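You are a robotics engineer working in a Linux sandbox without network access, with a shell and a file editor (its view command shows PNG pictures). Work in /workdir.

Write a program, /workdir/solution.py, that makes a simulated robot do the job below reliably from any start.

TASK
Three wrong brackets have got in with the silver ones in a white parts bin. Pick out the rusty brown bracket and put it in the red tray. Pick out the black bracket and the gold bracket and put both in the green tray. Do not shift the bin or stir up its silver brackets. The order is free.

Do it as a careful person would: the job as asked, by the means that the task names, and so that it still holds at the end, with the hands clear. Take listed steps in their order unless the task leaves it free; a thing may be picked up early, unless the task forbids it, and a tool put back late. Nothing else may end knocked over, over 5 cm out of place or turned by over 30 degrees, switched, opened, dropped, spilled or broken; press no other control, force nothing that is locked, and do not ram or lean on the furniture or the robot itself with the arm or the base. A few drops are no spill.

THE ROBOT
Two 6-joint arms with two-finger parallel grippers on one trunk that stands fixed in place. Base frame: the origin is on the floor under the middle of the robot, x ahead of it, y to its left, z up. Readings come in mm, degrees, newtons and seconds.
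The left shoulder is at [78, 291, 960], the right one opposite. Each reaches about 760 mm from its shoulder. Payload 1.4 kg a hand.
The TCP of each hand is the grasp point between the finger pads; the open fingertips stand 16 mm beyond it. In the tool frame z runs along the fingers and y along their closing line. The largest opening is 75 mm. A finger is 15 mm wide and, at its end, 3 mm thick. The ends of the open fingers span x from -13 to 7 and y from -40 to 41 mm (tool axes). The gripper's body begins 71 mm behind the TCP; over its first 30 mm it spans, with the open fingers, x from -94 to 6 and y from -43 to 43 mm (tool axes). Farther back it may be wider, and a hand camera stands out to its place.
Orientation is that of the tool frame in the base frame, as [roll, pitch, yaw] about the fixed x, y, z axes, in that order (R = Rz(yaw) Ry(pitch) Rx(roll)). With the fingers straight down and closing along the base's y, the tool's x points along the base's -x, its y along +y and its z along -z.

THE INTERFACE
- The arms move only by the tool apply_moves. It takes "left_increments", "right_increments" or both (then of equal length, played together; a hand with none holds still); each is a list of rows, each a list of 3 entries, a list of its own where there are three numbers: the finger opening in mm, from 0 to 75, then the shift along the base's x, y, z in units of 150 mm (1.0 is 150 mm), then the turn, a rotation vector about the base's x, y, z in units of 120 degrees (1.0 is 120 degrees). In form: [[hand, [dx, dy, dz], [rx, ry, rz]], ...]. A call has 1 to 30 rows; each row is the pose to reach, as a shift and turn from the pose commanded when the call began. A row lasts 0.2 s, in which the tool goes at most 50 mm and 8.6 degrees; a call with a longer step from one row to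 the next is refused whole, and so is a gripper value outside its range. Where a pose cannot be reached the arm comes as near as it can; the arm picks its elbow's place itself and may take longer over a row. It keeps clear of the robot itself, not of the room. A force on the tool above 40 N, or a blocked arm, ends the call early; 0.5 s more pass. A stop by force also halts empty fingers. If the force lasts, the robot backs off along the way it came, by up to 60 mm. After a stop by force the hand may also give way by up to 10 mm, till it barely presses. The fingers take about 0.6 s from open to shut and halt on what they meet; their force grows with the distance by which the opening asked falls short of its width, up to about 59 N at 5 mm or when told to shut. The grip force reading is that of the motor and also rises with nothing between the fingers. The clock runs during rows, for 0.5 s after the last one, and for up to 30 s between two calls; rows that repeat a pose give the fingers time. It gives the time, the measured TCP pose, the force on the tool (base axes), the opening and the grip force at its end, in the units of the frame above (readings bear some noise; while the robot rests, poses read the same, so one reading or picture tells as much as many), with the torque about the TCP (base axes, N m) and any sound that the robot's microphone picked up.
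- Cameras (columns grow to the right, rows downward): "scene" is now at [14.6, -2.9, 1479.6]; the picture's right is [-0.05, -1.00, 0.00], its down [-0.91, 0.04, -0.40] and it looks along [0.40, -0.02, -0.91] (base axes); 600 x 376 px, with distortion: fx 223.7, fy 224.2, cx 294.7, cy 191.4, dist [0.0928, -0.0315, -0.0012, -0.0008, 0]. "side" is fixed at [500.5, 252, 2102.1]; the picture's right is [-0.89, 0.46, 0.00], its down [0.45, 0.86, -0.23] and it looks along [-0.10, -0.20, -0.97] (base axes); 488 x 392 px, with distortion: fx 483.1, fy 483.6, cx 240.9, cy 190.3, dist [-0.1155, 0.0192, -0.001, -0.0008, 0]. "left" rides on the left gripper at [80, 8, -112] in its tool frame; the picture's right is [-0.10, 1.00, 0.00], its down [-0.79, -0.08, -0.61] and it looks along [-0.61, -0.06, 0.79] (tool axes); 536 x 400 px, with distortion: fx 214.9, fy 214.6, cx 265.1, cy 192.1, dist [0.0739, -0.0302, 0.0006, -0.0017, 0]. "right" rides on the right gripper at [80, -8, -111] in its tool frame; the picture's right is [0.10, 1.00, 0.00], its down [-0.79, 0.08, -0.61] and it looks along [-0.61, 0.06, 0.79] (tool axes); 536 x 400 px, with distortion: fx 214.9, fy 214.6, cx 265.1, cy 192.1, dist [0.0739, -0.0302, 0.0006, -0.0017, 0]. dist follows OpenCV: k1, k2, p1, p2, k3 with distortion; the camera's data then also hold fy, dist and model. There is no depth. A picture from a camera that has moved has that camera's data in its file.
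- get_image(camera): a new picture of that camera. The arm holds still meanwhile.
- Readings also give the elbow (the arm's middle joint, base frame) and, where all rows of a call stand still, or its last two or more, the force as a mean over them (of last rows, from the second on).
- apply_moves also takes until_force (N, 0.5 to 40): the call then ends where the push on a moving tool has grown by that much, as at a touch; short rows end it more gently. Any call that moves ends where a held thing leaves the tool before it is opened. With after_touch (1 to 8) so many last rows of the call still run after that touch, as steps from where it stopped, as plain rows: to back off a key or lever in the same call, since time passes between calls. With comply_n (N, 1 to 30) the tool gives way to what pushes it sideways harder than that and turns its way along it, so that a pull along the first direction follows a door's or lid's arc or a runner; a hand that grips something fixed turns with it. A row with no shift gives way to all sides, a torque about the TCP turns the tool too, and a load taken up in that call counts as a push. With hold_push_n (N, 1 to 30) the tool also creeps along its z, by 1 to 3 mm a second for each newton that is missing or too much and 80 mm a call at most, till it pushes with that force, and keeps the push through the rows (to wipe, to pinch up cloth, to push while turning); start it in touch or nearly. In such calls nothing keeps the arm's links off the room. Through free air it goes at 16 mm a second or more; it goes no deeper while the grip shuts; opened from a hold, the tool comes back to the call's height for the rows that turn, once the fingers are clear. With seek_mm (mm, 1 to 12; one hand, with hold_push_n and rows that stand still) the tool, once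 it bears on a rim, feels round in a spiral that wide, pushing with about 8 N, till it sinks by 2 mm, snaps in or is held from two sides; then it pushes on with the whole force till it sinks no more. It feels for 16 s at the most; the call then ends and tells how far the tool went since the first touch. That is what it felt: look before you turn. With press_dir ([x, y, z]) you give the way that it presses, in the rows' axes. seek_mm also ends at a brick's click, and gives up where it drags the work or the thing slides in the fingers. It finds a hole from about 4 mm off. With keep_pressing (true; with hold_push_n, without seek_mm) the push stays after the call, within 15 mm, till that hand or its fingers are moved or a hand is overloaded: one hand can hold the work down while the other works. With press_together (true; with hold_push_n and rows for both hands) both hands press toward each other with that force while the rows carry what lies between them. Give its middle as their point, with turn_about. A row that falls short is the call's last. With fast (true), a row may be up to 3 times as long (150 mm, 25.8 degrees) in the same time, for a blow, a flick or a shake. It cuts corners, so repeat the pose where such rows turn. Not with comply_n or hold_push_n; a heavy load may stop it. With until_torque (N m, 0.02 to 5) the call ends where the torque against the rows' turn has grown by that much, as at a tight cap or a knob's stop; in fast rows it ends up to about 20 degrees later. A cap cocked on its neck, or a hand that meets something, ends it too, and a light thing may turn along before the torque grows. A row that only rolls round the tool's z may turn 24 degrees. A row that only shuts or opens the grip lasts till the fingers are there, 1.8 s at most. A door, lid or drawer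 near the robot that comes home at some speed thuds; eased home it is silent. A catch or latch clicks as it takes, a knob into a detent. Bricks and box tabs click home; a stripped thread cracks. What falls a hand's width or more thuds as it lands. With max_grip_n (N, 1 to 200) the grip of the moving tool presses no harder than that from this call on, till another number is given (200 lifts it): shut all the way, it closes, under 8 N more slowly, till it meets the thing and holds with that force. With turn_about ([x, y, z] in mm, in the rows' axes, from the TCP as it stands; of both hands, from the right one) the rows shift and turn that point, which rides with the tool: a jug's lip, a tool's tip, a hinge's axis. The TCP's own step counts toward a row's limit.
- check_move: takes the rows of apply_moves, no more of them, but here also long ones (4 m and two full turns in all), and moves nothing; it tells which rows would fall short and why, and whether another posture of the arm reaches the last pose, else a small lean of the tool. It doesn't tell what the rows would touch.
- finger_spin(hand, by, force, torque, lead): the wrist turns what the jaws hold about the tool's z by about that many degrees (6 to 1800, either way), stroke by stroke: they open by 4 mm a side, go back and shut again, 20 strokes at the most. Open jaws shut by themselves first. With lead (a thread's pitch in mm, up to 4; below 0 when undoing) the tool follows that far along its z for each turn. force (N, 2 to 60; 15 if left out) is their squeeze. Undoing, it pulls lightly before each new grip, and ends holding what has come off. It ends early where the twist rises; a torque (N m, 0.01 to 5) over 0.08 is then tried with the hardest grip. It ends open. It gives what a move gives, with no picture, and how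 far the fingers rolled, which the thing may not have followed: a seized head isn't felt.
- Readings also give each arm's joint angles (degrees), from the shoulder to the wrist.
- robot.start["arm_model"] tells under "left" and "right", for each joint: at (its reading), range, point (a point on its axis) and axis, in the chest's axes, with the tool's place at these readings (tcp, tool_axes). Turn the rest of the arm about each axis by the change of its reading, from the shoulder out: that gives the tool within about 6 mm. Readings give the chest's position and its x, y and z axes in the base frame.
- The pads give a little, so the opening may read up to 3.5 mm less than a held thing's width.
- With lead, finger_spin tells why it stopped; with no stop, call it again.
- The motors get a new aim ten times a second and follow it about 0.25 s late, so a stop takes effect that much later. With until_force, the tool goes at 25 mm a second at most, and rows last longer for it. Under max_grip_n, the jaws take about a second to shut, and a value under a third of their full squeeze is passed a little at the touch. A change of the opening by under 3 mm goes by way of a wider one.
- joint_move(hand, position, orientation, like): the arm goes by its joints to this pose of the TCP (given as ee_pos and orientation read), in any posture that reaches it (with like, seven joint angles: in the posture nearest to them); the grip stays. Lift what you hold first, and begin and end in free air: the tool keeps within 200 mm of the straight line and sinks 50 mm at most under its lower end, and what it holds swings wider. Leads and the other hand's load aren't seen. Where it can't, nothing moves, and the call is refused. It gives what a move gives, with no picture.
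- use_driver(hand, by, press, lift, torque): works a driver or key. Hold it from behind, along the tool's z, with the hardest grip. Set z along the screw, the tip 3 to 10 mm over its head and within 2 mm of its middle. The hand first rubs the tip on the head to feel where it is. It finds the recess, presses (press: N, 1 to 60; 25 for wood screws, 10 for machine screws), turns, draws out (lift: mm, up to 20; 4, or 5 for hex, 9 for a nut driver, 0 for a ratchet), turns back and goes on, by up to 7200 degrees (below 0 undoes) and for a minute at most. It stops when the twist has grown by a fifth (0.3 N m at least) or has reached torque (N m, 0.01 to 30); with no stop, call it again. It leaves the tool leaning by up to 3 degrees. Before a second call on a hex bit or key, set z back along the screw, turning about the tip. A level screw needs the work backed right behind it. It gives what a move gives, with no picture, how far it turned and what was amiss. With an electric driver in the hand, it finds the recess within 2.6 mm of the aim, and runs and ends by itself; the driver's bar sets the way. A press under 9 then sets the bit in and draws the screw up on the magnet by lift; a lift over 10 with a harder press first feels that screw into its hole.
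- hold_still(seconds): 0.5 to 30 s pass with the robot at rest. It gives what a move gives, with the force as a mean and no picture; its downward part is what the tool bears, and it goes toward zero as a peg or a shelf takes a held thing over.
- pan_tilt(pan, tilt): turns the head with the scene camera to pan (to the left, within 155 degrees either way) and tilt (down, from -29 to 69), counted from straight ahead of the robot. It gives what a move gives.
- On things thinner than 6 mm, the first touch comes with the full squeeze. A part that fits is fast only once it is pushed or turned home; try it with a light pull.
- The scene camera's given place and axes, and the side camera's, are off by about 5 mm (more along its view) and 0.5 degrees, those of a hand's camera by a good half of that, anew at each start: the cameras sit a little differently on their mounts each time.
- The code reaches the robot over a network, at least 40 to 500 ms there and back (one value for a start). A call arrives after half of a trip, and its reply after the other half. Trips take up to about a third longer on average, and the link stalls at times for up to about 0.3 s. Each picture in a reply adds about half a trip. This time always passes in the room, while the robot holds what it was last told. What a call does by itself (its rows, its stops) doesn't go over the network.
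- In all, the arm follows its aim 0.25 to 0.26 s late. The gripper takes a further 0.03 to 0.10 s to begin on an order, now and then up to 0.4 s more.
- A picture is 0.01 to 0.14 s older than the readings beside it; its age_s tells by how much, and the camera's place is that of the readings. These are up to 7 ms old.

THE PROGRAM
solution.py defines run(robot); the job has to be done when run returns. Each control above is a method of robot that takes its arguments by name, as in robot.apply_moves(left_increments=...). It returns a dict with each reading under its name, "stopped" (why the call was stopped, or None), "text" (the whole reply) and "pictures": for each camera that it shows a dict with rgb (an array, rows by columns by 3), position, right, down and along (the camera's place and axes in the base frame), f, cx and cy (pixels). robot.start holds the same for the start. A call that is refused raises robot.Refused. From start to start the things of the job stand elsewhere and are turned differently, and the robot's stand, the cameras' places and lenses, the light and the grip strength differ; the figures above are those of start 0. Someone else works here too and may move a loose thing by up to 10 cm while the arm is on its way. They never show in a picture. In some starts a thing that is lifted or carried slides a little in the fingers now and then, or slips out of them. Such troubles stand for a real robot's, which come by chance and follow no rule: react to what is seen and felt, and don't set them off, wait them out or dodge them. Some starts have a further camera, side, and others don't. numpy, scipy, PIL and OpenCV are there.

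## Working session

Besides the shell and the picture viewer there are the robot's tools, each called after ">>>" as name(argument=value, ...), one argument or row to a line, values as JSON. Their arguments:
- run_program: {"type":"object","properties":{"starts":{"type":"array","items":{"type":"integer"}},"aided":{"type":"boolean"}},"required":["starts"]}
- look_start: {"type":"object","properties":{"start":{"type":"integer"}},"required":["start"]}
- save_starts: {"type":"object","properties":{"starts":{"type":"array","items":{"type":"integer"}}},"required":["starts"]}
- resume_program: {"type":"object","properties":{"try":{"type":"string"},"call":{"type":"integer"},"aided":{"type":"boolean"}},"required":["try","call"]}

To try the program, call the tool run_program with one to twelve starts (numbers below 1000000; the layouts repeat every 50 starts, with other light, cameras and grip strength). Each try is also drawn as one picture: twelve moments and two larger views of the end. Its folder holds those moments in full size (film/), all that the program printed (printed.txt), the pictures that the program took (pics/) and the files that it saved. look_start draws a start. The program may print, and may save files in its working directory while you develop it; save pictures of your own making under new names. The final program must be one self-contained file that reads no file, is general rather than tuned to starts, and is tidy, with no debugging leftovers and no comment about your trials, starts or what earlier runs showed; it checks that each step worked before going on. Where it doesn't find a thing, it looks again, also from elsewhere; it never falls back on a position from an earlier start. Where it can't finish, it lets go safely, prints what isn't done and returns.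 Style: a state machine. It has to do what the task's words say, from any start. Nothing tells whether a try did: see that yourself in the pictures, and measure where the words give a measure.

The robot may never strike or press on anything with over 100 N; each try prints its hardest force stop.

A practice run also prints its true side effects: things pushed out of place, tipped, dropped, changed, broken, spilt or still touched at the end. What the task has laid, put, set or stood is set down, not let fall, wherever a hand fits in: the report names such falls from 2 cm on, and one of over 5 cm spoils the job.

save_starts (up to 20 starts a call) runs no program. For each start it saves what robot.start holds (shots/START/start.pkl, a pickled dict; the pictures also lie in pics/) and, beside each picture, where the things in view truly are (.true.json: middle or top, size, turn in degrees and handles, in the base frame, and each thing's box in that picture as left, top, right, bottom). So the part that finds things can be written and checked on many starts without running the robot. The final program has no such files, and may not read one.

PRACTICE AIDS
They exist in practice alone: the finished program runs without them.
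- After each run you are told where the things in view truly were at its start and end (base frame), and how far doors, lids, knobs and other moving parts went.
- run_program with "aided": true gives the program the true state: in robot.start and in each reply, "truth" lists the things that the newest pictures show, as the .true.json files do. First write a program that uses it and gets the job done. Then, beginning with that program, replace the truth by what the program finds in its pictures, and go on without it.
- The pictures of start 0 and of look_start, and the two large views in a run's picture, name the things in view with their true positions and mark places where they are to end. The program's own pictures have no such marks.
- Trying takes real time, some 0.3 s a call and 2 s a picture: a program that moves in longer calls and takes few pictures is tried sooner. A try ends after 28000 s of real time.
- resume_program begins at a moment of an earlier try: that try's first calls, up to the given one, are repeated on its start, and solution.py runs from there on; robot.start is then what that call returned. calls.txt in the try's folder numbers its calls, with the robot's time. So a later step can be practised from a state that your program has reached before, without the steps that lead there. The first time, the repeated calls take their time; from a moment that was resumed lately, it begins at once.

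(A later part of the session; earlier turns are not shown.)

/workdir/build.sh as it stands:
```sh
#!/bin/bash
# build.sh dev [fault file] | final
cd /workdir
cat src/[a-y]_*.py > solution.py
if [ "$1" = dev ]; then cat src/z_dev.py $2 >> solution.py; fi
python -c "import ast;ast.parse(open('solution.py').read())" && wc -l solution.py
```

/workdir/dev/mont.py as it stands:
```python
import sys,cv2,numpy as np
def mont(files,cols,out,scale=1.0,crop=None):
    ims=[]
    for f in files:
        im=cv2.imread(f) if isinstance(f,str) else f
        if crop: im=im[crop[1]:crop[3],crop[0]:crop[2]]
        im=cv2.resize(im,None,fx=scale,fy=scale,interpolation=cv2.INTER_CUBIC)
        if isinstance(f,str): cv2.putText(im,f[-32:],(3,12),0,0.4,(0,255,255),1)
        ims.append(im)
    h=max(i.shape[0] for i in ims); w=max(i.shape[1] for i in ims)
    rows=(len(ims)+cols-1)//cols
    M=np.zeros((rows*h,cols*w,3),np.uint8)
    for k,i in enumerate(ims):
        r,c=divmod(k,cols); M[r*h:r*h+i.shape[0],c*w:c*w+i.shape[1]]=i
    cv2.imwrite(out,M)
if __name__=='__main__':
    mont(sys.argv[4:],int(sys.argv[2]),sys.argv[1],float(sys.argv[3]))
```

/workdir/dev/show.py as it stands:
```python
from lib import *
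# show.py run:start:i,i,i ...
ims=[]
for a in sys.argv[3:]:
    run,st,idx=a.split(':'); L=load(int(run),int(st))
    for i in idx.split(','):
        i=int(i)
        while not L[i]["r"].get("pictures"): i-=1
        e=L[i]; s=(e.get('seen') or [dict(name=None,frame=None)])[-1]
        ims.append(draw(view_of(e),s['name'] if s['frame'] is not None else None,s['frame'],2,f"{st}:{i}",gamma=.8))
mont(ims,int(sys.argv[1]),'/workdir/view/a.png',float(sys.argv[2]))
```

>>> run_program(
  starts=[112,113,114,115,116,117,118,119,120,128,139,147],
)

```text
start 112: the program ran to its end; ended at 163 s after 83 calls; force stops 0; side effects: none; picture: runs/024_start112/film.png
truly, at the start (base frame, mm): black bracket middle [426.0, 70.0, 824.0], turned 0.0 degrees; pass tray middle [423.0, 289.0, 794.0], turned 112.0 degrees; yellow zinc bracket middle [426.0, 43.0, 824.0], turned 0.0 degrees; rusty bracket middle [426.0, 97.0, 824.0], turned 0.0 degrees; reject tray middle [493.0, -125.0, 794.0], turned 21.0 degrees; steel bracket middle [474.0, 107.0, 824.0], turned -179.0 degrees; steel bracket middle [478.0, 91.0, 824.0], turned 177.0 degrees; white parts bin middle [450.0, 70.0, 813.0], turned -90.0 degrees; steel bracket middle [467.0, 62.0, 824.0], turned 117.0 degrees; steel bracket middle [485.0, 76.0, 826.0], turned -93.0 degrees; steel bracket middle [475.0, 62.0, 827.0], turned 165.0 degrees; steel bracket middle [472.0, 51.0, 829.0], turned 153.0 degrees; steel bracket middle [473.0, 48.0, 829.0], turned 153.0 degrees; steel bracket middle [492.0, 53.0, 831.0], turned 85.0 degrees; steel bracket middle [474.0, 31.0, 826.0], turned -13.0 degrees; steel bracket middle [477.0, 32.0, 824.0], turned -11.0 degrees
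truly, at the end (base frame, mm): black bracket middle [418.0, 310.0, 789.0], turned 19.0 degrees; pass tray middle [423.0, 289.0, 794.0], turned 112.0 degrees; yellow zinc bracket middle [434.0, 270.0, 788.0], turned 13.0 degrees; rusty bracket middle [496.0, -128.0, 789.0], turned 13.0 degrees; reject tray middle [493.0, -125.0, 794.0], turned 21.0 degrees; steel bracket middle [474.0, 107.0, 824.0], turned -179.0 degrees; steel bracket middle [478.0, 91.0, 824.0], turned 177.0 degrees; white parts bin middle [450.0, 70.0, 813.0], turned -90.0 degrees; steel bracket middle [485.0, 76.0, 826.0], turned -93.0 degrees; steel bracket middle [467.0, 62.0, 824.0], turned 118.0 degrees; steel bracket middle [475.0, 62.0, 827.0], turned 165.0 degrees; steel bracket middle [621.0, 390.0, 783.0], turned 8.0 degrees; steel bracket middle [621.0, 324.0, 784.0], turned -26.0 degrees; steel bracket middle [472.0, 51.0, 829.0], turned 153.0 degrees; steel bracket middle [473.0, 48.0, 829.0], turned 153.0 degrees; steel bracket middle [492.0, 53.0, 831.0], turned 86.0 degrees
truly, parts that move: lamp button slides from 0 (shut) to 2 (open) mm: -0 at the start, -0 to -0 on the way, -0 at the end

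start 113: the program ran to its end; ended at 174 s after 92 calls; force stops 0; side effects: none; picture: runs/024_start113/film.png
truly, at the start (base frame, mm): black bracket middle [476.0, 20.0, 824.0], turned 0.0 degrees; pass tray middle [552.0, 163.0, 794.0], turned -86.0 degrees; yellow zinc bracket middle [476.0, -7.0, 824.0], turned 0.0 degrees; rusty bracket middle [476.0, 47.0, 824.0], turned 0.0 degrees; reject tray middle [460.0, -170.0, 794.0], turned 40.0 degrees; steel bracket middle [524.0, 57.0, 824.0], turned -179.0 degrees; steel bracket middle [528.0, 41.0, 824.0], turned 177.0 degrees; white parts bin middle [500.0, 20.0, 813.0], turned -90.0 degrees; steel bracket middle [517.0, 12.0, 824.0], turned 117.0 degrees; steel bracket middle [525.0, 12.0, 827.0], turned 165.0 degrees; steel bracket middle [524.0, -19.0, 826.0], turned -13.0 degrees; steel bracket middle [535.0, 26.0, 826.0], turned -93.0 degrees; steel bracket middle [522.0, 1.0, 829.0], turned 153.0 degrees; steel bracket middle [523.0, -2.0, 829.0], turned 153.0 degrees; steel bracket middle [542.0, 3.0, 831.0], turned 85.0 degrees; steel bracket middle [671.0, 274.0, 784.0], turned -26.0 degrees
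truly, at the end (base frame, mm): black bracket middle [558.0, 141.0, 788.0], turned -17.0 degrees; pass tray middle [552.0, 163.0, 794.0], turned -86.0 degrees; yellow zinc bracket middle [554.0, 183.0, 788.0], turned 3.0 degrees; rusty bracket middle [460.0, -172.0, 788.0], turned 17.0 degrees; reject tray middle [460.0, -170.0, 794.0], turned 40.0 degrees; steel bracket middle [524.0, 57.0, 824.0], turned -179.0 degrees; steel bracket middle [524.0, -19.0, 826.0], turned -13.0 degrees; steel bracket middle [528.0, 41.0, 824.0], turned 177.0 degrees; steel bracket middle [523.0, -2.0, 829.0], turned 153.0 degrees
truly, parts that move: lamp button slides from 0 (shut) to 2 (open) mm: -0 at the start, -0 to -0 on the way, -0 at the end

start 114: the program ran to its end; ended at 235 s after 101 calls; force stops 0; side effects: none; picture: runs/024_start114/film.png
truly, at the start (base frame, mm): black bracket middle [426.0, -30.0, 824.0], turned 0.0 degrees; pass tray middle [563.0, 113.0, 794.0], turned -43.0 degrees; yellow zinc bracket middle [426.0, -57.0, 824.0], turned 0.0 degrees; rusty bracket middle [426.0, -3.0, 824.0], turned 0.0 degrees; reject tray middle [458.0, -242.0, 794.0], turned 90.0 degrees; steel bracket middle [474.0, 7.0, 824.0], turned -179.0 degrees; white parts bin middle [450.0, -30.0, 813.0], turned -90.0 degrees; steel bracket middle [478.0, -9.0, 824.0], turned 177.0 degrees; steel bracket middle [467.0, -38.0, 824.0], turned 117.0 degrees; steel bracket middle [475.0, -38.0, 827.0], turned 165.0 degrees; steel bracket middle [472.0, -49.0, 829.0], turned 153.0 degrees; steel bracket middle [485.0, -24.0, 826.0], turned -93.0 degrees; steel bracket middle [473.0, -52.0, 829.0], turned 153.0 degrees; steel bracket middle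 [474.0, -69.0, 826.0], turned -13.0 degrees; steel bracket middle [492.0, -47.0, 831.0], turned 85.0 degrees; steel bracket middle [621.0, 224.0, 784.0], turned -26.0 degrees
truly, at the end (base frame, mm): black bracket middle [583.0, 98.0, 789.0], turned 5.0 degrees; pass tray middle [563.0, 113.0, 794.0], turned -43.0 degrees; yellow zinc bracket middle [549.0, 128.0, 788.0], turned 52.0 degrees; rusty bracket middle [459.0, -243.0, 788.0], turned 8.0 degrees; reject tray middle [458.0, -242.0, 794.0], turned 90.0 degrees; steel bracket middle [474.0, -69.0, 826.0], turned -13.0 degrees; steel bracket middle [473.0, -52.0, 829.0], turned 153.0 degrees; steel bracket middle [472.0, -49.0, 829.0], turned 153.0 degrees; steel bracket middle [621.0, 290.0, 783.0], turned 8.0 degrees; steel bracket middle [467.0, -38.0, 824.0], turned 118.0 degrees; steel bracket middle [474.0, 7.0, 824.0], turned -179.0 degrees; steel bracket middle [475.0, -38.0, 827.0], turned 165.0 degrees; steel bracket middle [492.0, -47.0, 831.0], turned 86.0 degrees; steel bracket middle [621.0, 224.0, 784.0], turned -26.0 degrees; white parts bin middle [450.0, -30.0, 813.0], turned -90.0 degrees; pocket tray middle [632.0, 430.0, 784.0], turned -90.0 degrees
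truly, parts that move: lamp button slides from 0 (shut) to 2 (open) mm: -0 at the start, -0 to -0 on the way, -0 at the end

start 115: the program ran to its end; ended at 173 s after 85 calls; force stops 0; side effects: none; picture: runs/024_start115/film.png
truly, at the start (base frame, mm): black bracket middle [476.0, 70.0, 824.0], turned 0.0 degrees; pass tray middle [563.0, 270.0, 794.0], turned 68.0 degrees; yellow zinc bracket middle [476.0, 43.0, 824.0], turned 0.0 degrees; rusty bracket middle [476.0, 97.0, 824.0], turned 0.0 degrees; reject tray middle [453.0, -74.0, 794.0], turned -115.0 degrees; steel bracket middle [524.0, 107.0, 824.0], turned -179.0 degrees; steel bracket middle [528.0, 91.0, 824.0], turned 177.0 degrees; white parts bin middle [500.0, 70.0, 813.0], turned -90.0 degrees; steel bracket middle [517.0, 62.0, 824.0], turned 117.0 degrees; steel bracket middle [535.0, 76.0, 826.0], turned -93.0 degrees; steel bracket middle [525.0, 62.0, 827.0], turned 165.0 degrees; steel bracket middle [524.0, 31.0, 826.0], turned -13.0 degrees; steel bracket middle [523.0, 48.0, 829.0], turned 153.0 degrees; steel bracket middle [522.0, 51.0, 829.0], turned 153.0 degrees; steel bracket middle [527.0, 32.0, 824.0], turned -11.0 degrees; steel bracket middle [542.0, 53.0, 831.0], turned 85.0 degrees
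truly, at the end (base frame, mm): black bracket middle [556.0, 252.0, 788.0], turned -21.0 degrees; pass tray middle [563.0, 270.0, 794.0], turned 68.0 degrees; yellow zinc bracket middle [573.0, 288.0, 788.0], turned -18.0 degrees; rusty bracket middle [453.0, -74.0, 788.0], turned -45.0 degrees; reject tray middle [453.0, -74.0, 794.0], turned -115.0 degrees; steel bracket middle [524.0, 107.0, 824.0], turned -179.0 degrees; steel bracket middle [528.0, 91.0, 824.0], turned 177.0 degrees; white parts bin middle [500.0, 70.0, 813.0], turned -90.0 degrees; steel bracket middle [535.0, 76.0, 826.0], turned -93.0 degrees; steel bracket middle [517.0, 62.0, 824.0], turned 118.0 degrees; steel bracket middle [525.0, 62.0, 827.0], turned 165.0 degrees; steel bracket middle [522.0, 51.0, 829.0], turned 153.0 degrees; steel bracket middle [523.0, 48.0, 829.0], turned 153.0 degrees

start 116: the program ran to its end; ended at 323 s after 128 calls; force stops 0; side effects: none; picture: runs/024_start116/film.png
truly, at the start (base frame, mm): black bracket middle [426.0, 70.0, 824.0], turned 0.0 degrees; pass tray middle [401.0, 321.0, 794.0], turned 2.0 degrees; yellow zinc bracket middle [426.0, 43.0, 824.0], turned 0.0 degrees; rusty bracket middle [426.0, 97.0, 824.0], turned 0.0 degrees; reject tray middle [537.0, -88.0, 794.0], turned 127.0 degrees; steel bracket middle [474.0, 107.0, 824.0], turned -179.0 degrees; steel bracket middle [478.0, 91.0, 824.0], turned 177.0 degrees; white parts bin middle [450.0, 70.0, 813.0], turned -90.0 degrees; steel bracket middle [467.0, 62.0, 824.0], turned 117.0 degrees; steel bracket middle [474.0, 31.0, 826.0], turned -13.0 degrees; steel bracket middle [475.0, 62.0, 827.0], turned 165.0 degrees; steel bracket middle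 [473.0, 48.0, 829.0], turned 153.0 degrees; steel bracket middle [485.0, 76.0, 826.0], turned -93.0 degrees; steel bracket middle [492.0, 53.0, 831.0], turned 85.0 degrees; steel bracket middle [621.0, 324.0, 784.0], turned -26.0 degrees
truly, at the end (base frame, mm): black bracket middle [382.0, 321.0, 788.0], turned 49.0 degrees; pass tray middle [401.0, 321.0, 794.0], turned 2.0 degrees; yellow zinc bracket middle [422.0, 324.0, 788.0], turned 78.0 degrees; rusty bracket middle [544.0, -91.0, 789.0], turned -23.0 degrees; reject tray middle [537.0, -88.0, 794.0], turned 127.0 degrees; steel bracket middle [474.0, 107.0, 824.0], turned -179.0 degrees; steel bracket middle [478.0, 91.0, 824.0], turned 177.0 degrees; white parts bin middle [450.0, 70.0, 813.0], turned -90.0 degrees; steel bracket middle [485.0, 76.0, 826.0], turned -93.0 degrees; steel bracket middle [467.0, 62.0, 824.0], turned 118.0 degrees; steel bracket middle [475.0, 62.0, 827.0], turned 165.0 degrees; steel bracket middle [621.0, 390.0, 783.0], turned 8.0 degrees; steel bracket middle [472.0, 51.0, 829.0], turned 153.0 degrees; steel bracket middle [621.0, 324.0, 784.0], turned -26.0 degrees; steel bracket middle [473.0, 48.0, 829.0], turned 153.0 degrees; steel bracket middle [492.0, 53.0, 831.0], turned 86.0 degrees

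start 117: the program ran to its end; ended at 189 s after 86 calls; force stops 0; side effects: none; picture: runs/024_start117/film.png
truly, at the start (base frame, mm): black bracket middle [476.0, -30.0, 824.0], turned 0.0 degrees; pass tray middle [517.0, 120.0, 794.0], turned -47.0 degrees; yellow zinc bracket middle [476.0, -57.0, 824.0], turned 0.0 degrees; rusty bracket middle [476.0, -3.0, 824.0], turned 0.0 degrees; reject tray middle [434.0, -252.0, 794.0], turned 48.0 degrees; steel bracket middle [524.0, -69.0, 826.0], turned -13.0 degrees; steel bracket middle [523.0, -52.0, 829.0], turned 153.0 degrees; steel bracket middle [522.0, -49.0, 829.0], turned 153.0 degrees; steel bracket middle [527.0, -68.0, 824.0], turned -11.0 degrees; steel bracket middle [517.0, -38.0, 824.0], turned 117.0 degrees; white parts bin middle [500.0, -30.0, 813.0], turned -90.0 degrees; steel bracket middle [525.0, -38.0, 827.0], turned 165.0 degrees; steel bracket middle [542.0, -47.0, 831.0], turned 85.0 degrees; steel bracket middle [535.0, -24.0, 826.0], turned -93.0 degrees; steel bracket middle [528.0, -9.0, 824.0], turned 177.0 degrees; steel bracket middle [524.0, 7.0, 824.0], turned -179.0 degrees
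truly, at the end (base frame, mm): black bracket middle [531.0, 104.0, 788.0], turned 39.0 degrees; pass tray middle [517.0, 120.0, 794.0], turned -47.0 degrees; yellow zinc bracket middle [506.0, 139.0, 788.0], turned 41.0 degrees; rusty bracket middle [435.0, -251.0, 788.0], turned 11.0 degrees; reject tray middle [434.0, -252.0, 794.0], turned 48.0 degrees; steel bracket middle [524.0, -69.0, 826.0], turned -13.0 degrees; steel bracket middle [527.0, -68.0, 824.0], turned -11.0 degrees; steel bracket middle [523.0, -52.0, 829.0], turned 153.0 degrees; steel bracket middle [522.0, -49.0, 829.0], turned 153.0 degrees

start 118: the program ran to its end; ended at 184 s after 87 calls; force stops 0; side effects: none; picture: runs/024_start118/film.png
truly, at the start (base frame, mm): black bracket middle [476.0, -30.0, 824.0], turned 0.0 degrees; pass tray middle [434.0, 174.0, 794.0], turned -1.0 degrees; yellow zinc bracket middle [476.0, -57.0, 824.0], turned 0.0 degrees; rusty bracket middle [476.0, -3.0, 824.0], turned 0.0 degrees; reject tray middle [446.0, -211.0, 794.0], turned 124.0 degrees; steel bracket middle [524.0, 7.0, 824.0], turned -179.0 degrees; steel bracket middle [524.0, -69.0, 826.0], turned -13.0 degrees; steel bracket middle [528.0, -9.0, 824.0], turned 177.0 degrees; steel bracket middle [517.0, -38.0, 824.0], turned 117.0 degrees; white parts bin middle [500.0, -30.0, 813.0], turned -90.0 degrees; steel bracket middle [525.0, -38.0, 827.0], turned 165.0 degrees; steel bracket middle [535.0, -24.0, 826.0], turned -93.0 degrees; steel bracket middle [542.0, -47.0, 831.0], turned 85.0 degrees; steel bracket middle [671.0, 223.0, 784.0], turned -26.0 degrees
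truly, at the end (base frame, mm): black bracket middle [416.0, 172.0, 788.0], turned -90.0 degrees; pass tray middle [434.0, 174.0, 794.0], turned -1.0 degrees; yellow zinc bracket middle [455.0, 171.0, 788.0], turned -78.0 degrees; rusty bracket middle [448.0, -210.0, 788.0], turned 9.0 degrees; reject tray middle [446.0, -211.0, 794.0], turned 124.0 degrees; steel bracket middle [524.0, -69.0, 826.0], turned -13.0 degrees; steel bracket middle [523.0, -52.0, 829.0], turned 153.0 degrees; steel bracket middle [522.0, -50.0, 829.0], turned 153.0 degrees; steel bracket middle [517.0, -39.0, 824.0], turned 118.0 degrees; steel bracket middle [525.0, -38.0, 827.0], turned 165.0 degrees; steel bracket middle [542.0, -47.0, 831.0], turned 86.0 degrees; white parts bin middle [500.0, -30.0, 813.0], turned -90.0 degrees
truly, parts that move: lamp button slides from 0 (shut) to 2 (open) mm: -0 at the start, -0 to -0 on the way, -0 at the end; right cupboard left door turns from 0 (shut) to 100 (open) degrees: 0 at the start, 0 to 0 on the way, 0 at the end

start 119: the program ran to its end; ended at 208 s after 86 calls; force stops 0; side effects: none; picture: runs/024_start119/film.png
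truly, at the start (base frame, mm): black bracket middle [426.0, 20.0, 824.0], turned 0.0 degrees; pass tray middle [481.0, 247.0, 794.0], turned 6.0 degrees; yellow zinc bracket middle [426.0, -7.0, 824.0], turned 0.0 degrees; rusty bracket middle [426.0, 47.0, 824.0], turned 0.0 degrees; reject tray middle [498.0, -259.0, 794.0], turned 173.0 degrees; steel bracket middle [474.0, -19.0, 826.0], turned -13.0 degrees; steel bracket middle [473.0, -2.0, 829.0], turned 153.0 degrees; steel bracket middle [472.0, 1.0, 829.0], turned 153.0 degrees; steel bracket middle [467.0, 12.0, 824.0], turned 117.0 degrees; steel bracket middle [475.0, 12.0, 827.0], turned 165.0 degrees; steel bracket middle [492.0, 3.0, 831.0], turned 85.0 degrees; white parts bin middle [450.0, 20.0, 813.0], turned -90.0 degrees; steel bracket middle [474.0, 57.0, 824.0], turned -179.0 degrees; steel bracket middle [478.0, 41.0, 824.0], turned 177.0 degrees; steel bracket middle [485.0, 26.0, 826.0], turned -93.0 degrees
truly, at the end (base frame, mm): black bracket middle [460.0, 244.0, 788.0], turned -81.0 degrees; pass tray middle [481.0, 247.0, 794.0], turned 6.0 degrees; yellow zinc bracket middle [501.0, 242.0, 789.0], turned -80.0 degrees; rusty bracket middle [499.0, -258.0, 788.0], turned 4.0 degrees; reject tray middle [498.0, -259.0, 794.0], turned 173.0 degrees; steel bracket middle [474.0, 57.0, 824.0], turned -179.0 degrees; steel bracket middle [621.0, 340.0, 783.0], turned 8.0 degrees; steel bracket middle [478.0, 41.0, 824.0], turned 177.0 degrees; steel bracket middle [474.0, -19.0, 826.0], turned -13.0 degrees; steel bracket middle [621.0, 274.0, 784.0], turned -26.0 degrees; white parts bin middle [450.0, 20.0, 813.0], turned -90.0 degrees; steel bracket middle [485.0, 26.0,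 826.0], turned -93.0 degrees; steel bracket middle [473.0, -2.0, 829.0], turned 153.0 degrees; steel bracket middle [472.0, 0.0, 829.0], turned 153.0 degrees; steel bracket middle [467.0, 11.0, 824.0], turned 118.0 degrees; steel bracket middle [475.0, 12.0, 827.0], turned 165.0 degrees
truly, parts that move: lamp button slides from 0 (shut) to 2 (open) mm: -0 at the start, -0 to -0 on the way, -0 at the end

start 120: the program ran to its end; ended at 200 s after 88 calls; force stops 0; side effects: none; picture: runs/024_start120/film.png
truly, at the start (base frame, mm): black bracket middle [426.0, 20.0, 824.0], turned 0.0 degrees; pass tray middle [501.0, 253.0, 794.0], turned 32.0 degrees; yellow zinc bracket middle [426.0, -7.0, 824.0], turned 0.0 degrees; rusty bracket middle [426.0, 47.0, 824.0], turned 0.0 degrees; reject tray middle [362.0, -201.0, 794.0], turned 145.0 degrees; steel bracket middle [474.0, 57.0, 824.0], turned -179.0 degrees; steel bracket middle [478.0, 41.0, 824.0], turned 177.0 degrees; white parts bin middle [450.0, 20.0, 813.0], turned -90.0 degrees; steel bracket middle [467.0, 12.0, 824.0], turned 117.0 degrees; steel bracket middle [475.0, 12.0, 827.0], turned 165.0 degrees; steel bracket middle [485.0, 26.0, 826.0], turned -93.0 degrees; steel bracket middle [472.0, 1.0, 829.0], turned 153.0 degrees; steel bracket middle [473.0, -2.0, 829.0], turned 153.0 degrees; steel bracket middle [474.0, -19.0, 826.0], turned -13.0 degrees; steel bracket middle [492.0, 3.0, 831.0], turned 85.0 degrees; steel bracket middle [477.0, -18.0, 824.0], turned -11.0 degrees
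truly, at the end (base frame, mm): black bracket middle [484.0, 241.0, 788.0], turned -70.0 degrees; pass tray middle [501.0, 253.0, 794.0], turned 32.0 degrees; yellow zinc bracket middle [517.0, 262.0, 788.0], turned -51.0 degrees; rusty bracket middle [364.0, -201.0, 788.0], turned 17.0 degrees; reject tray middle [362.0, -201.0, 794.0], turned 145.0 degrees; steel bracket middle [474.0, 57.0, 824.0], turned -179.0 degrees; steel bracket middle [621.0, 340.0, 783.0], turned 8.0 degrees; steel bracket middle [478.0, 41.0, 824.0], turned 177.0 degrees; steel bracket middle [621.0, 274.0, 784.0], turned -26.0 degrees; steel bracket middle [474.0, -19.0, 826.0], turned -13.0 degrees; steel bracket middle [477.0, -18.0, 824.0], turned -11.0 degrees; white parts bin middle [450.0, 20.0, 813.0], turned -90.0 degrees; steel bracket middle [485.0, 26.0, 826.0], turned -93.0 degrees; steel bracket middle [473.0, -2.0, 829.0], turned 153.0 degrees; steel bracket middle [467.0, 12.0, 824.0], turned 118.0 degrees; steel bracket middle [472.0, 1.0, 829.0], turned 153.0 degrees
truly, parts that move: lamp button slides from 0 (shut) to 2 (open) mm: -0 at the start, -0 to -0 on the way, -0 at the end

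start 128: the program ran to its end; ended at 228 s after 90 calls; force stops 0; side effects: none; picture: runs/024_start128/film.png
truly, at the start (base frame, mm): black bracket middle [287.0, 315.0, 824.0], turned 45.0 degrees; pass tray middle [136.0, 537.0, 794.0], turned -118.0 degrees; yellow zinc bracket middle [306.0, 296.0, 824.0], turned 45.0 degrees; rusty bracket middle [268.0, 334.0, 824.0], turned 45.0 degrees; reject tray middle [409.0, 93.0, 794.0], turned 132.0 degrees; steel bracket middle [295.0, 376.0, 824.0], turned -134.0 degrees; steel bracket middle [309.0, 366.0, 824.0], turned -138.0 degrees; steel bracket middle [324.0, 361.0, 826.0], turned -48.0 degrees; steel bracket middle [346.0, 350.0, 831.0], turned 130.0 degrees; steel bracket middle [327.0, 345.0, 827.0], turned -150.0 degrees; steel bracket middle [322.0, 339.0, 824.0], turned 162.0 degrees; steel bracket middle [334.0, 334.0, 829.0], turned -162.0 degrees; steel bracket middle [336.0, 333.0, 829.0], turned -162.0 degrees; steel bracket middle [349.0, 322.0, 826.0], turned 32.0 degrees; steel bracket middle [350.0, 325.0, 824.0], turned 34.0 degrees; white parts bin middle [304.0, 332.0, 813.0], turned -45.0 degrees
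truly, at the end (base frame, mm): black bracket middle [144.0, 557.0, 788.0], turned 149.0 degrees; pass tray middle [136.0, 537.0, 794.0], turned -118.0 degrees; yellow zinc bracket middle [126.0, 520.0, 788.0], turned 154.0 degrees; rusty bracket middle [410.0, 92.0, 788.0], turned -28.0 degrees; reject tray middle [409.0, 93.0, 794.0], turned 132.0 degrees; steel bracket middle [295.0, 376.0, 824.0], turned -134.0 degrees; steel bracket middle [309.0, 366.0, 824.0], turned -138.0 degrees; steel bracket middle [325.0, 361.0, 826.0], turned -48.0 degrees; steel bracket middle [327.0, 344.0, 827.0], turned -150.0 degrees; steel bracket middle [246.0, 633.0, 784.0], turned 19.0 degrees; steel bracket middle [322.0, 339.0, 824.0], turned 163.0 degrees; steel bracket middle [346.0, 350.0, 831.0], turned 131.0 degrees; steel bracket middle [334.0, 334.0, 829.0], turned -162.0 degrees; steel bracket middle [336.0, 333.0, 829.0], turned -162.0 degrees; white parts bin middle [304.0, 332.0, 813.0], turned -45.0 degrees; steel bracket middle [198.0, 680.0, 783.0], turned 53.0 degrees
truly, parts that move: right cupboard left door turns from 0 (shut) to 100 (open) degrees: 0 at the start, 0 to 0 on the way, 0 at the end

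start 139: the program ran to its end; ended at 214 s after 86 calls; force stops 0; side effects: none; picture: runs/024_start139/film.png
truly, at the start (base frame, mm): black bracket middle [315.0, -287.0, 824.0], turned -45.0 degrees; pass tray middle [429.0, -90.0, 794.0], turned 68.0 degrees; yellow zinc bracket middle [296.0, -306.0, 824.0], turned -45.0 degrees; rusty bracket middle [335.0, -268.0, 824.0], turned -45.0 degrees; reject tray middle [209.0, -499.0, 794.0], turned -16.0 degrees; steel bracket middle [333.0, -336.0, 829.0], turned 108.0 degrees; steel bracket middle [335.0, -334.0, 829.0], turned 108.0 degrees; steel bracket middle [322.0, -349.0, 826.0], turned -58.0 degrees; steel bracket middle [325.0, -350.0, 824.0], turned -56.0 degrees; steel bracket middle [339.0, -322.0, 824.0], turned 72.0 degrees; steel bracket middle [345.0, -327.0, 827.0], turned 120.0 degrees; steel bracket middle [350.0, -346.0, 831.0], turned 40.0 degrees; steel bracket middle [362.0, -324.0, 826.0], turned -138.0 degrees; white parts bin middle [332.0, -304.0, 813.0], turned -135.0 degrees; steel bracket middle [367.0, -309.0, 824.0], turned 132.0 degrees; steel bracket middle [376.0, -295.0, 824.0], turned 136.0 degrees
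truly, at the end (base frame, mm): black bracket middle [422.0, -108.0, 788.0], turned -31.0 degrees; pass tray middle [429.0, -90.0, 794.0], turned 68.0 degrees; yellow zinc bracket middle [440.0, -71.0, 788.0], turned -13.0 degrees; rusty bracket middle [209.0, -500.0, 788.0], turned -100.0 degrees; reject tray middle [209.0, -499.0, 794.0], turned -16.0 degrees; steel bracket middle [322.0, -349.0, 826.0], turned -58.0 degrees; steel bracket middle [325.0, -350.0, 824.0], turned -56.0 degrees; steel bracket middle [333.0, -336.0, 829.0], turned 108.0 degrees; steel bracket middle [335.0, -333.0, 829.0], turned 108.0 degrees; steel bracket middle [350.0, -346.0, 831.0], turned 41.0 degrees; steel bracket middle [345.0, -327.0, 827.0], turned 120.0 degrees; steel bracket middle [339.0, -322.0, 824.0], turned 73.0 degrees; steel bracket middle [362.0, -324.0, 826.0], turned -138.0 degrees; white parts bin middle [332.0, -304.0, 813.0], turned -135.0 degrees; steel bracket middle [367.0, -309.0, 824.0], turned 132.0 degrees; steel bracket middle [376.0, -295.0, 824.0], turned 136.0 degrees
truly, parts that move: lamp button slides from 0 (shut) to 2 (open) mm: -0 at the start, -0 to -0 on the way, -0 at the end

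start 147: the program ran to its end; ended at 195 s after 84 calls; force stops 0; side effects: none; picture: runs/024_start147/film.png
truly, at the start (base frame, mm): black bracket middle [426.0, 20.0, 824.0], turned 0.0 degrees; pass tray middle [401.0, 228.0, 794.0], turned -28.0 degrees; yellow zinc bracket middle [426.0, -7.0, 824.0], turned 0.0 degrees; rusty bracket middle [426.0, 47.0, 824.0], turned 0.0 degrees; reject tray middle [392.0, -120.0, 794.0], turned 149.0 degrees; steel bracket middle [474.0, 57.0, 824.0], turned -179.0 degrees; steel bracket middle [478.0, 41.0, 824.0], turned 177.0 degrees; white parts bin middle [450.0, 20.0, 813.0], turned -90.0 degrees; steel bracket middle [467.0, 12.0, 824.0], turned 117.0 degrees; steel bracket middle [475.0, 12.0, 827.0], turned 165.0 degrees; steel bracket middle [485.0, 26.0, 826.0], turned -93.0 degrees; steel bracket middle [472.0, 1.0, 829.0], turned 153.0 degrees; steel bracket middle [473.0, -2.0, 829.0], turned 153.0 degrees; steel bracket middle [474.0, -19.0, 826.0], turned -13.0 degrees; steel bracket middle [477.0, -18.0, 824.0], turned -11.0 degrees; steel bracket middle [492.0, 3.0, 831.0], turned 85.0 degrees
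truly, at the end (base frame, mm): black bracket middle [422.0, 219.0, 788.0], turned 50.0 degrees; pass tray middle [401.0, 228.0, 794.0], turned -28.0 degrees; yellow zinc bracket middle [383.0, 241.0, 788.0], turned 67.0 degrees; rusty bracket middle [392.0, -121.0, 788.0], turned 29.0 degrees; reject tray middle [392.0, -120.0, 794.0], turned 149.0 degrees; steel bracket middle [474.0, 57.0, 824.0], turned -179.0 degrees; steel bracket middle [474.0, -19.0, 826.0], turned -13.0 degrees; steel bracket middle [621.0, 340.0, 783.0], turned 8.0 degrees; steel bracket middle [477.0, -18.0, 824.0], turned -11.0 degrees; steel bracket middle [478.0, 41.0, 824.0], turned 177.0 degrees; steel bracket middle [621.0, 274.0, 784.0], turned -26.0 degrees; steel bracket middle [473.0, -2.0, 829.0], turned 153.0 degrees; steel bracket middle [472.0, 1.0, 829.0], turned 153.0 degrees; white parts bin middle [450.0, 20.0, 813.0], turned -90.0 degrees; steel bracket middle [485.0, 26.0, 826.0], turned -93.0 degrees; steel bracket middle [467.0, 12.0, 824.0], turned 118.0 degrees
truly, parts that move: lamp button slides from 0 (shut) to 2 (open) mm: -0 at the start, -0 to -0 on the way, -0 at the end
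```

View /workdir/runs/024_start116/film.png

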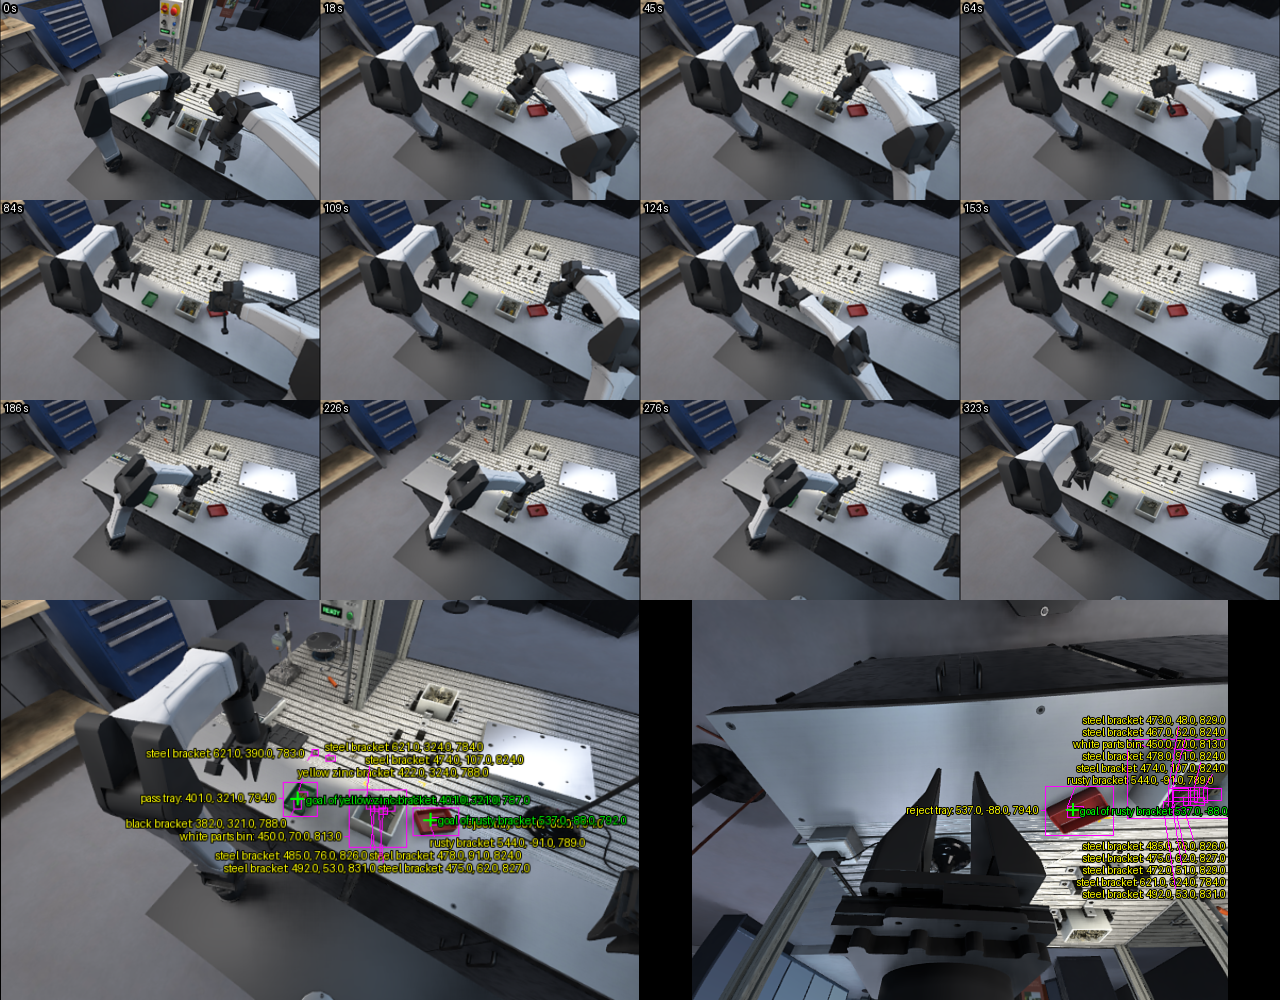

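```bash
cd /workdir && cat runs/024_start116/printed.txt; cut -c1-110 runs/024_start116/calls.txt | awk 'NR>=1' | grep -n "" | awk -F: '{print}' | head -135 | cut -d: -f2- | awk '{printf "%s | ", substr($0,1,42)} NR%4==0{print ""}'; ls runs/024_start116/pics | grep png | tr '\n' ' '
```

```text
1 3.8 s apply_moves | 2 7.2 s apply_moves | 3 8.6 s pan_tilt | 4 8.8 s get_image | 
5 11.6 s apply_moves | 6 13.6 s apply_moves | 7 18.4 s apply_moves | 8 18.6 s get_image | 
9 23.9 s apply_moves | 10 24.2 s get_image | 11 28.3 s apply_moves | 12 28.6 s get_image | 
13 36.0 s apply_moves | 14 36.3 s get_image | 15 44.9 s apply_moves | 16 45.3 s get_image | 
17 51.2 s apply_moves | 18 51.5 s get_image | 19 58.1 s apply_moves | 20 58.4 s get_image | 
21 63.0 s apply_moves | 22 63.3 s get_image | 23 67.3 s apply_moves | 24 67.6 s get_image | 
25 70.5 s apply_moves | 26 70.8 s get_image | 27 76.0 s apply_moves | 28 76.3 s get_image | 
29 79.8 s apply_moves | 30 80.1 s get_image | 31 83.7 s apply_moves | 32 84.0 s get_image | 
33 88.0 s apply_moves | 34 88.3 s get_image | 35 93.1 s apply_moves | 36 93.4 s get_image | 
37 101.1 s apply_moves | 38 102.9 s apply_moves | 39 103.2 s get_image | 40 108.5 s apply_moves | 
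41 108.8 s get_image | 42 114.2 s apply_moves | 43 114.5 s get_image | 44 116.9 s apply_moves | 
45 123.8 s apply_moves | 46 125.1 s apply_moves | 47 125.3 s get_image | 48 132.6 s apply_moves | 
49 134.4 s apply_moves | 50 134.7 s get_image | 51 142.6 s apply_moves | 52 144.4 s apply_moves | 
53 144.7 s get_image | 54 146.3 s apply_moves | 55 153.3 s apply_moves | 56 154.7 s apply_moves | 
57 156.7 s apply_moves | 58 161.5 s apply_moves | 59 161.8 s get_image | 60 165.6 s apply_moves | 
61 165.9 s get_image | 62 169.7 s apply_moves | 63 170.0 s get_image | 64 175.7 s apply_moves | 
65 175.9 s get_image | 66 179.3 s apply_moves | 67 179.5 s get_image | 68 181.3 s apply_moves | 
69 181.6 s get_image | 70 183.7 s apply_moves | 71 186.1 s apply_moves | 72 190.1 s apply_moves | 
73 191.7 s apply_moves | 74 192.1 s get_image | 75 193.9 s apply_moves | 76 194.2 s get_image | 
77 196.6 s apply_moves | 78 198.5 s apply_moves | 79 198.8 s get_image | 80 200.8 s apply_moves | 
81 203.7 s apply_moves | 82 205.9 s apply_moves | 83 206.2 s get_image | 84 213.3 s apply_moves | 
85 213.6 s get_image | 86 218.2 s apply_moves | 87 218.5 s get_image | 88 225.5 s apply_moves | 
89 225.8 s get_image | 90 229.6 s apply_moves | 91 229.9 s get_image | 92 231.6 s apply_moves | 
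93 231.9 s get_image | 94 233.9 s apply_moves | 95 237.2 s apply_moves | 96 242.9 s apply_moves | 
97 244.3 s apply_moves | 98 244.5 s get_image | 99 246.9 s apply_moves | 100 248.6 s apply_moves | 
101 248.9 s get_image | 102 250.7 s apply_moves | 103 253.8 s apply_moves | 104 260.4 s apply_moves | 
105 260.6 s get_image | 106 266.5 s apply_moves | 107 266.7 s get_image | 108 271.7 s apply_moves | 
109 272.0 s get_image | 110 275.8 s apply_moves | 111 276.1 s get_image | 112 278.2 s apply_moves | 
113 278.4 s get_image | 114 280.4 s apply_moves | 115 285.9 s apply_moves | 116 290.1 s apply_moves | 
117 291.5 s apply_moves | 118 291.8 s get_image | 119 294.2 s apply_moves | 120 295.8 s apply_moves | 
121 296.1 s get_image | 122 298.1 s apply_moves | 123 302.3 s apply_moves | 124 307.5 s apply_moves | 
125 307.8 s get_image | 126 315.7 s apply_moves | 127 315.9 s get_image | 128 323.1 s apply_moves | 
000_left.png 000_right.png 000_scene.png 000_side.png 005_scene.png 010_right.png 013_right.png 015_right.png 018_right.png 021_right.png 024_right.png 027_right.png 029_right.png 032_right.png 035_right.png 038_right.png 040_right.png 043_right.png 045_right.png 048_right.png 052_right.png 055_right.png 057_right.png 063_right.png 067_right.png 071_right.png 078_left.png 081_left.png 083_left.png 086_left.png 088_left.png 090_left.png 096_left.png 098_left.png 102_left.png 106_left.png 109_left.png 111_left.png 114_left.png 116_left.png 118_left.png 124_left.png 127_left.png 132_left.png 134_left.png 136_left.png 139_left.png 141_left.png 147_left.png 150_left.png 155_left.png 157_left.png 
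```

```bash
cd /workdir && cp solution.py final_24.py.txt && ./build.sh dev
```

```text
1413 solution.py
```

>>> run_program(
  starts=[116],
  aided=true,
)

```text
start 116: the program ran to its end; ended at 327 s after 127 calls; force stops 0; side effects: none; picture: runs/025_start116/film.png
truly, at the start (base frame, mm): black bracket middle [426.0, 70.0, 824.0], turned 0.0 degrees; pass tray middle [401.0, 321.0, 794.0], turned 2.0 degrees; yellow zinc bracket middle [426.0, 43.0, 824.0], turned 0.0 degrees; rusty bracket middle [426.0, 97.0, 824.0], turned 0.0 degrees; reject tray middle [537.0, -88.0, 794.0], turned 127.0 degrees; steel bracket middle [474.0, 107.0, 824.0], turned -179.0 degrees; steel bracket middle [478.0, 91.0, 824.0], turned 177.0 degrees; white parts bin middle [450.0, 70.0, 813.0], turned -90.0 degrees; steel bracket middle [467.0, 62.0, 824.0], turned 117.0 degrees; steel bracket middle [474.0, 31.0, 826.0], turned -13.0 degrees; steel bracket middle [475.0, 62.0, 827.0], turned 165.0 degrees; steel bracket middle [473.0, 48.0, 829.0], turned 153.0 degrees; steel bracket middle [485.0, 76.0, 826.0], turned -93.0 degrees; steel bracket middle [492.0, 53.0, 831.0], turned 85.0 degrees; steel bracket middle [621.0, 324.0, 784.0], turned -26.0 degrees
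truly, at the end (base frame, mm): black bracket middle [380.0, 322.0, 788.0], turned 50.0 degrees; pass tray middle [401.0, 321.0, 794.0], turned 2.0 degrees; yellow zinc bracket middle [421.0, 325.0, 788.0], turned 82.0 degrees; rusty bracket middle [542.0, -91.0, 789.0], turned -23.0 degrees; reject tray middle [537.0, -88.0, 794.0], turned 127.0 degrees; steel bracket middle [474.0, 107.0, 824.0], turned -179.0 degrees; steel bracket middle [478.0, 91.0, 824.0], turned 177.0 degrees; white parts bin middle [450.0, 70.0, 813.0], turned -90.0 degrees; steel bracket middle [485.0, 76.0, 826.0], turned -93.0 degrees; steel bracket middle [467.0, 62.0, 824.0], turned 118.0 degrees; steel bracket middle [475.0, 62.0, 827.0], turned 165.0 degrees; steel bracket middle [472.0, 51.0, 829.0], turned 153.0 degrees; steel bracket middle [621.0, 390.0, 783.0], turned 8.0 degrees; steel bracket middle [473.0, 48.0, 829.0], turned 153.0 degrees; steel bracket middle [621.0, 324.0, 784.0], turned -26.0 degrees; steel bracket middle [492.0, 53.0, 831.0], turned 86.0 degrees
128 calls; {'survey': 1, 'approach': 3, 'grasp': 3, 'deliver': 3}
```

```bash
cd /workdir && grep -v " move " runs/025_start116/trace.txt | cut -c1-220 | sed -n 1,60p; cat dev/gl.py
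```

```text
[1 t=0.0] survey None None w=None
[5 t=8.6] choose None None w=None
[6 t=11.8] scout rusty right w=75.0
    8 bin q=0.76 moved [-5.2 15.4  2.4] offset [-0.0  0.2  0.1  0.8 -0.2  0.1] tool [413.6  30.5 969.4]
    10 red q=0.91 moved [-1.9 18.7  1.5] offset [-0.0 -0.0  0.0  0.8 -0.6  0.2] tool [531.1 -99.5 889.5]
[11 t=26.9] locate rusty right w=23.3
    12 bin q=0.80 moved [-2.1 -3.2  0.2] offset [-0.0  0.1  0.1  1.3 -0.1  0.0] tool [427.7  58.1 907.1]
      gold in bin: []
      black in bin: [(712, 0.65, [-25.8, 26.8, -21.5], -4, 1.0), (699, 0.63, [-22.0, 27.5, -21.5], -2, 1.0)]
      rusty in bin: []
    14 bin q=0.81 moved [ 0.9 -3.2 -0.2] offset [-0.0  0.1  0.1  1.5  0.2 -0.1] tool [426.2  48.5 947.1]
      gold in bin: [(88, 0.1, [-22.0, -27.2, -21.9], 2, 0.9), (56, 0.08, [-31.8, -28.8, -19.0], 156, 0.0)]
      black in bin: [(605, 0.53, [-21.2, 26.8, -21.5], 0, 1.0), (621, 0.57, [-28.0, 26.8, -21.5], -4, 1.0)]
      rusty in bin: []
    16 bin q=0.73 moved [-0.1  5.1  0.1] offset [-0.0  0.2  0.2  1.3 -0.2  0.1] tool [427.8  55.5 908.7]
      gold in bin: []
      black in bin: [(797, 0.8, [-23.5, 26.0, -21.5], -2, 1.0), (781, 0.79, [-24.2, 26.0, -21.5], -2, 1.0)]
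      rusty in bin: []
    18 bin q=0.74 moved [-1.7 -3.7 -0.1] offset [-0.0 -0.0  0.0  2.3 -0.3  0.3] tool [409.4  44.5 898.5]
      gold in bin: []
      black in bin: [(224, 0.19, [-26.5, 25.2, -21.5], 4, 1.0), (187, 0.26, [-17.5, 28.2, -21.5], -158, 1.0)]
      rusty in bin: []
      rusty in table: []
      rusty in table: []
      rusty in table: []
      rusty in table: []
      rusty in table: []
      rusty in table: []
      rusty in table: []
    34 red q=0.89 moved [-2.4 -1.0 -0.3] offset [-0.0 -0.1 -0.1  1.4 -0.7  0.4] tool [533.5 -80.8 889.8]
      rusty in red: []
    36 red q=0.89 moved [-0.6  4.9  0.4] offset [-0.0 -0.2 -0.1  1.4 -0.7  0.4] tool [517.3 -78.9 909.2]
      rusty in red: []
    39 red q=0.85 moved [ 2.1 -5.0 -0.5] offset [-0.0 -0.2 -0.1  1.0 -0.3  0.3] tool [527.3 -94.6 912.4]
      rusty in red: []
    41 red q=0.92 moved [1.6 4.6 0.5] offset [-0.0 -0.0 -0.0  0.7 -0.6  0.4] tool [513.8 -95.3 910.5]
      rusty in red: []
    43 green q=0.95 moved [-10.1  20.0   2.6] offset [-0.0  0.6  0.3  0.9 -0.0 -0.0] tool [380.8 247.8 888.5]
      rusty in green: []
    46 green q=0.95 moved [ 0.8  2.7 -0.4] offset [-0.0  0.8  0.4  0.9 -0.5  0.3] tool [350.2 277.7 889.3]
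      rusty in green: []
    49 green q=0.83 moved [ 4.3 -3.2 -0.3] offset [-0.0  0.8  0.4  0.5 -0.1  0.0] tool [371.6 270.1 892.8]
      rusty in green: []
    51 green q=0.84 moved [-0.0 -1.1  0.4] offset [-0.0  0.7  0.3  0.8  0.0 -0.1] tool [377.4 266.5 893.5]
      rusty in green: []
[52 t=140.1] choose rusty right w=23.3
[54 t=148.9] scout rusty left w=75.3
    56 bin q=0.87 moved [ 2.0 -5.1 -3.9] offset [ 0.0 -0.1 -0.0  1.1  0.3 -0.0] tool [419.2  86.8 979.5]
    58 red q=0.90 moved [ -1.5 -14.4  -4.1] offset [0.0 0.2 0.1 0.6 0.2 0.0] tool [503.6 -54.8 906.2]
[59 t=162.4] locate rusty left w=23.5
    60 bin q=0.91 moved [2.2 2.5 0.3] offset [ 0.0 -0.0  0.0  1.0  0.4  0.0] tool [436.1  76.5 952.5]
      gold in bin: [(814, 0.82, [-23.5, -27.2, -21.5], 2, 1.0), (823, 0.85, [-24.2, -27.2, -21.5], 2, 1.0)]
      black in bin: [(695, 0.72, [-23.5, -0.2, -21.5], 0, 1.0), (719, 0.74, [-24.2, -0.2, -21.5], 0, 1.0)]
      rusty in bin: [(745, 0.78, [-24.2, 26.8, -21.5], 0, 1.0), (593, 0.61, [-28.0, 26.8, -21.5], 180, 1.0)]
[61 t=166.7] approach rusty left w=23.5
[62 t=172.8] confirm rusty left w=23.5
    62 bin q=0.87 moved [-0.9 -2.3 -0.3] offset [-0.0 -0.2 -0.1  1.1  0.3 -0.0] tool [420.5  98.0 875.0]
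      rusty in bin: [(678, 0.62, [-25.0, 26.8, -21.5], 0, 1.0), (488, 0.57, [-14.5, 26.8, -21.9], 0, 0.9)]
[63 t=172.8] grasp rusty left w=23.5
    64 bin q=0.86 moved [-0.2 -0.4 -0.0] offset [-0.0 -0.1 -0.1  1.2  0.2  0.0] tool [420.7  95.9 851.0]
from lib import *
def grounds(runs):
    for run in runs:
        for d in sorted(glob.glob(f'/workdir/runs/{run:03d}_start*'),key=lambda p:int(p.split('start')[1])):
            st=int(d.split('start')[1]); L=pickle.load(open(d+'/log.pkl','rb'))
            for i,e in enumerate(L):
                if 'ground' in e: yield run,st,i,e
def ground(e):
    v=view_of(e); return v,Ground(v,*e["ground"])
def panel(e,colour,label):
    v,G=ground(e); px=v.project(G.cells,e['ground'][1])
    rgb=np.clip(sample(v.rgb,px),0,255); rgb=(255*(rgb/255)**.7).astype(np.uint8)[...,::-1]
    g=lambda x:cv2.cvtColor(np.clip(x*127+128,0,255).astype(np.uint8),cv2.COLOR_GRAY2BGR)
    s=np.s_[35:-35,30:-30]
    im=np.hstack([rgb[s],g(G.evidence(colour))[s]]); cv2.putText(im,label,(2,10),0,.4,(0,0,255),1); return im
if __name__=='__main__':
    ims=[]
    for run,st,i,e in grounds([int(x) for x in sys.argv[2:]]):
        for c,g,f in e.get('found',[]):
            ok=[m for m in f if m[1]>.25]; fit=max(ok,key=lambda m:m[0])[1] if ok else max([m[1] for m in f]+[0])
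            if fit<float(sys.argv[1]) and g!='table': ims.append(panel(e,c,f'{st}:{i} {c} {fit:.2f}'))
    print(len(ims)); mont(ims[:20],4,'/workdir/view/a.png',1.1)
```

```bash
cd /workdir && export OMP_NUM_THREADS=1 OPENBLAS_NUM_THREADS=1; python dev/show.py 2 1.0 25:116:12,14,16,60; cat dev/lib.py
```

```text
import glob, os, sys, pickle, json
import numpy as np
np.set_printoptions(precision=2,suppress=True,linewidth=220,floatmode='fixed')
_src=''.join(open(f).read() for f in sorted(glob.glob('/workdir/src/[a-y]_*.py')))
open('/workdir/dev/main.py','w').write(_src)
sys.path.insert(0,'/workdir/dev')
from main import *
import main
from mont import mont
class Fake:
    def __init__(s,start): s.start=start
def shot(n): return pickle.load(open(f'/workdir/shots/{n}/start.pkl','rb'))
def load(run,start=None): return pickle.load(open(glob.glob(f'/workdir/runs/{run:03d}_start{"*" if start is None else start}')[0]+'/log.pkl','rb'))
def view_of(e,k=-1):
    v=View(list(e['r']['pictures'].values())[0])
    if e.get('seen'):
        s=e['seen'][k]; v.pose=s['view_pose']; v.covered=np.unpackbits(s['covered'])[:v.grey.size].reshape(v.grey.shape)
    return v
def draw(v,name=None,frame=None,scale=2,label='',gamma=1.0):
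    im=cv2.resize((255*(v.rgb[...,::-1]/255)**gamma).astype(np.uint8),None,fx=scale,fy=scale,interpolation=cv2.INTER_CUBIC)
    if name:
        P=(bin_outline if name=='bin' else tray_outline)(carry(inverse(frame),[v.eye])[0])[0]
        uv=v.project(P,frame)
        for u,s in zip(uv,v.sees(uv)): cv2.circle(im,tuple(((u+.5)*scale-.5).round().astype(int)),1,(255,0,255) if s else (255,255,0),-1)
    cv2.putText(im,label,(3,16),0,.6,(0,0,255),2)
    return im
```

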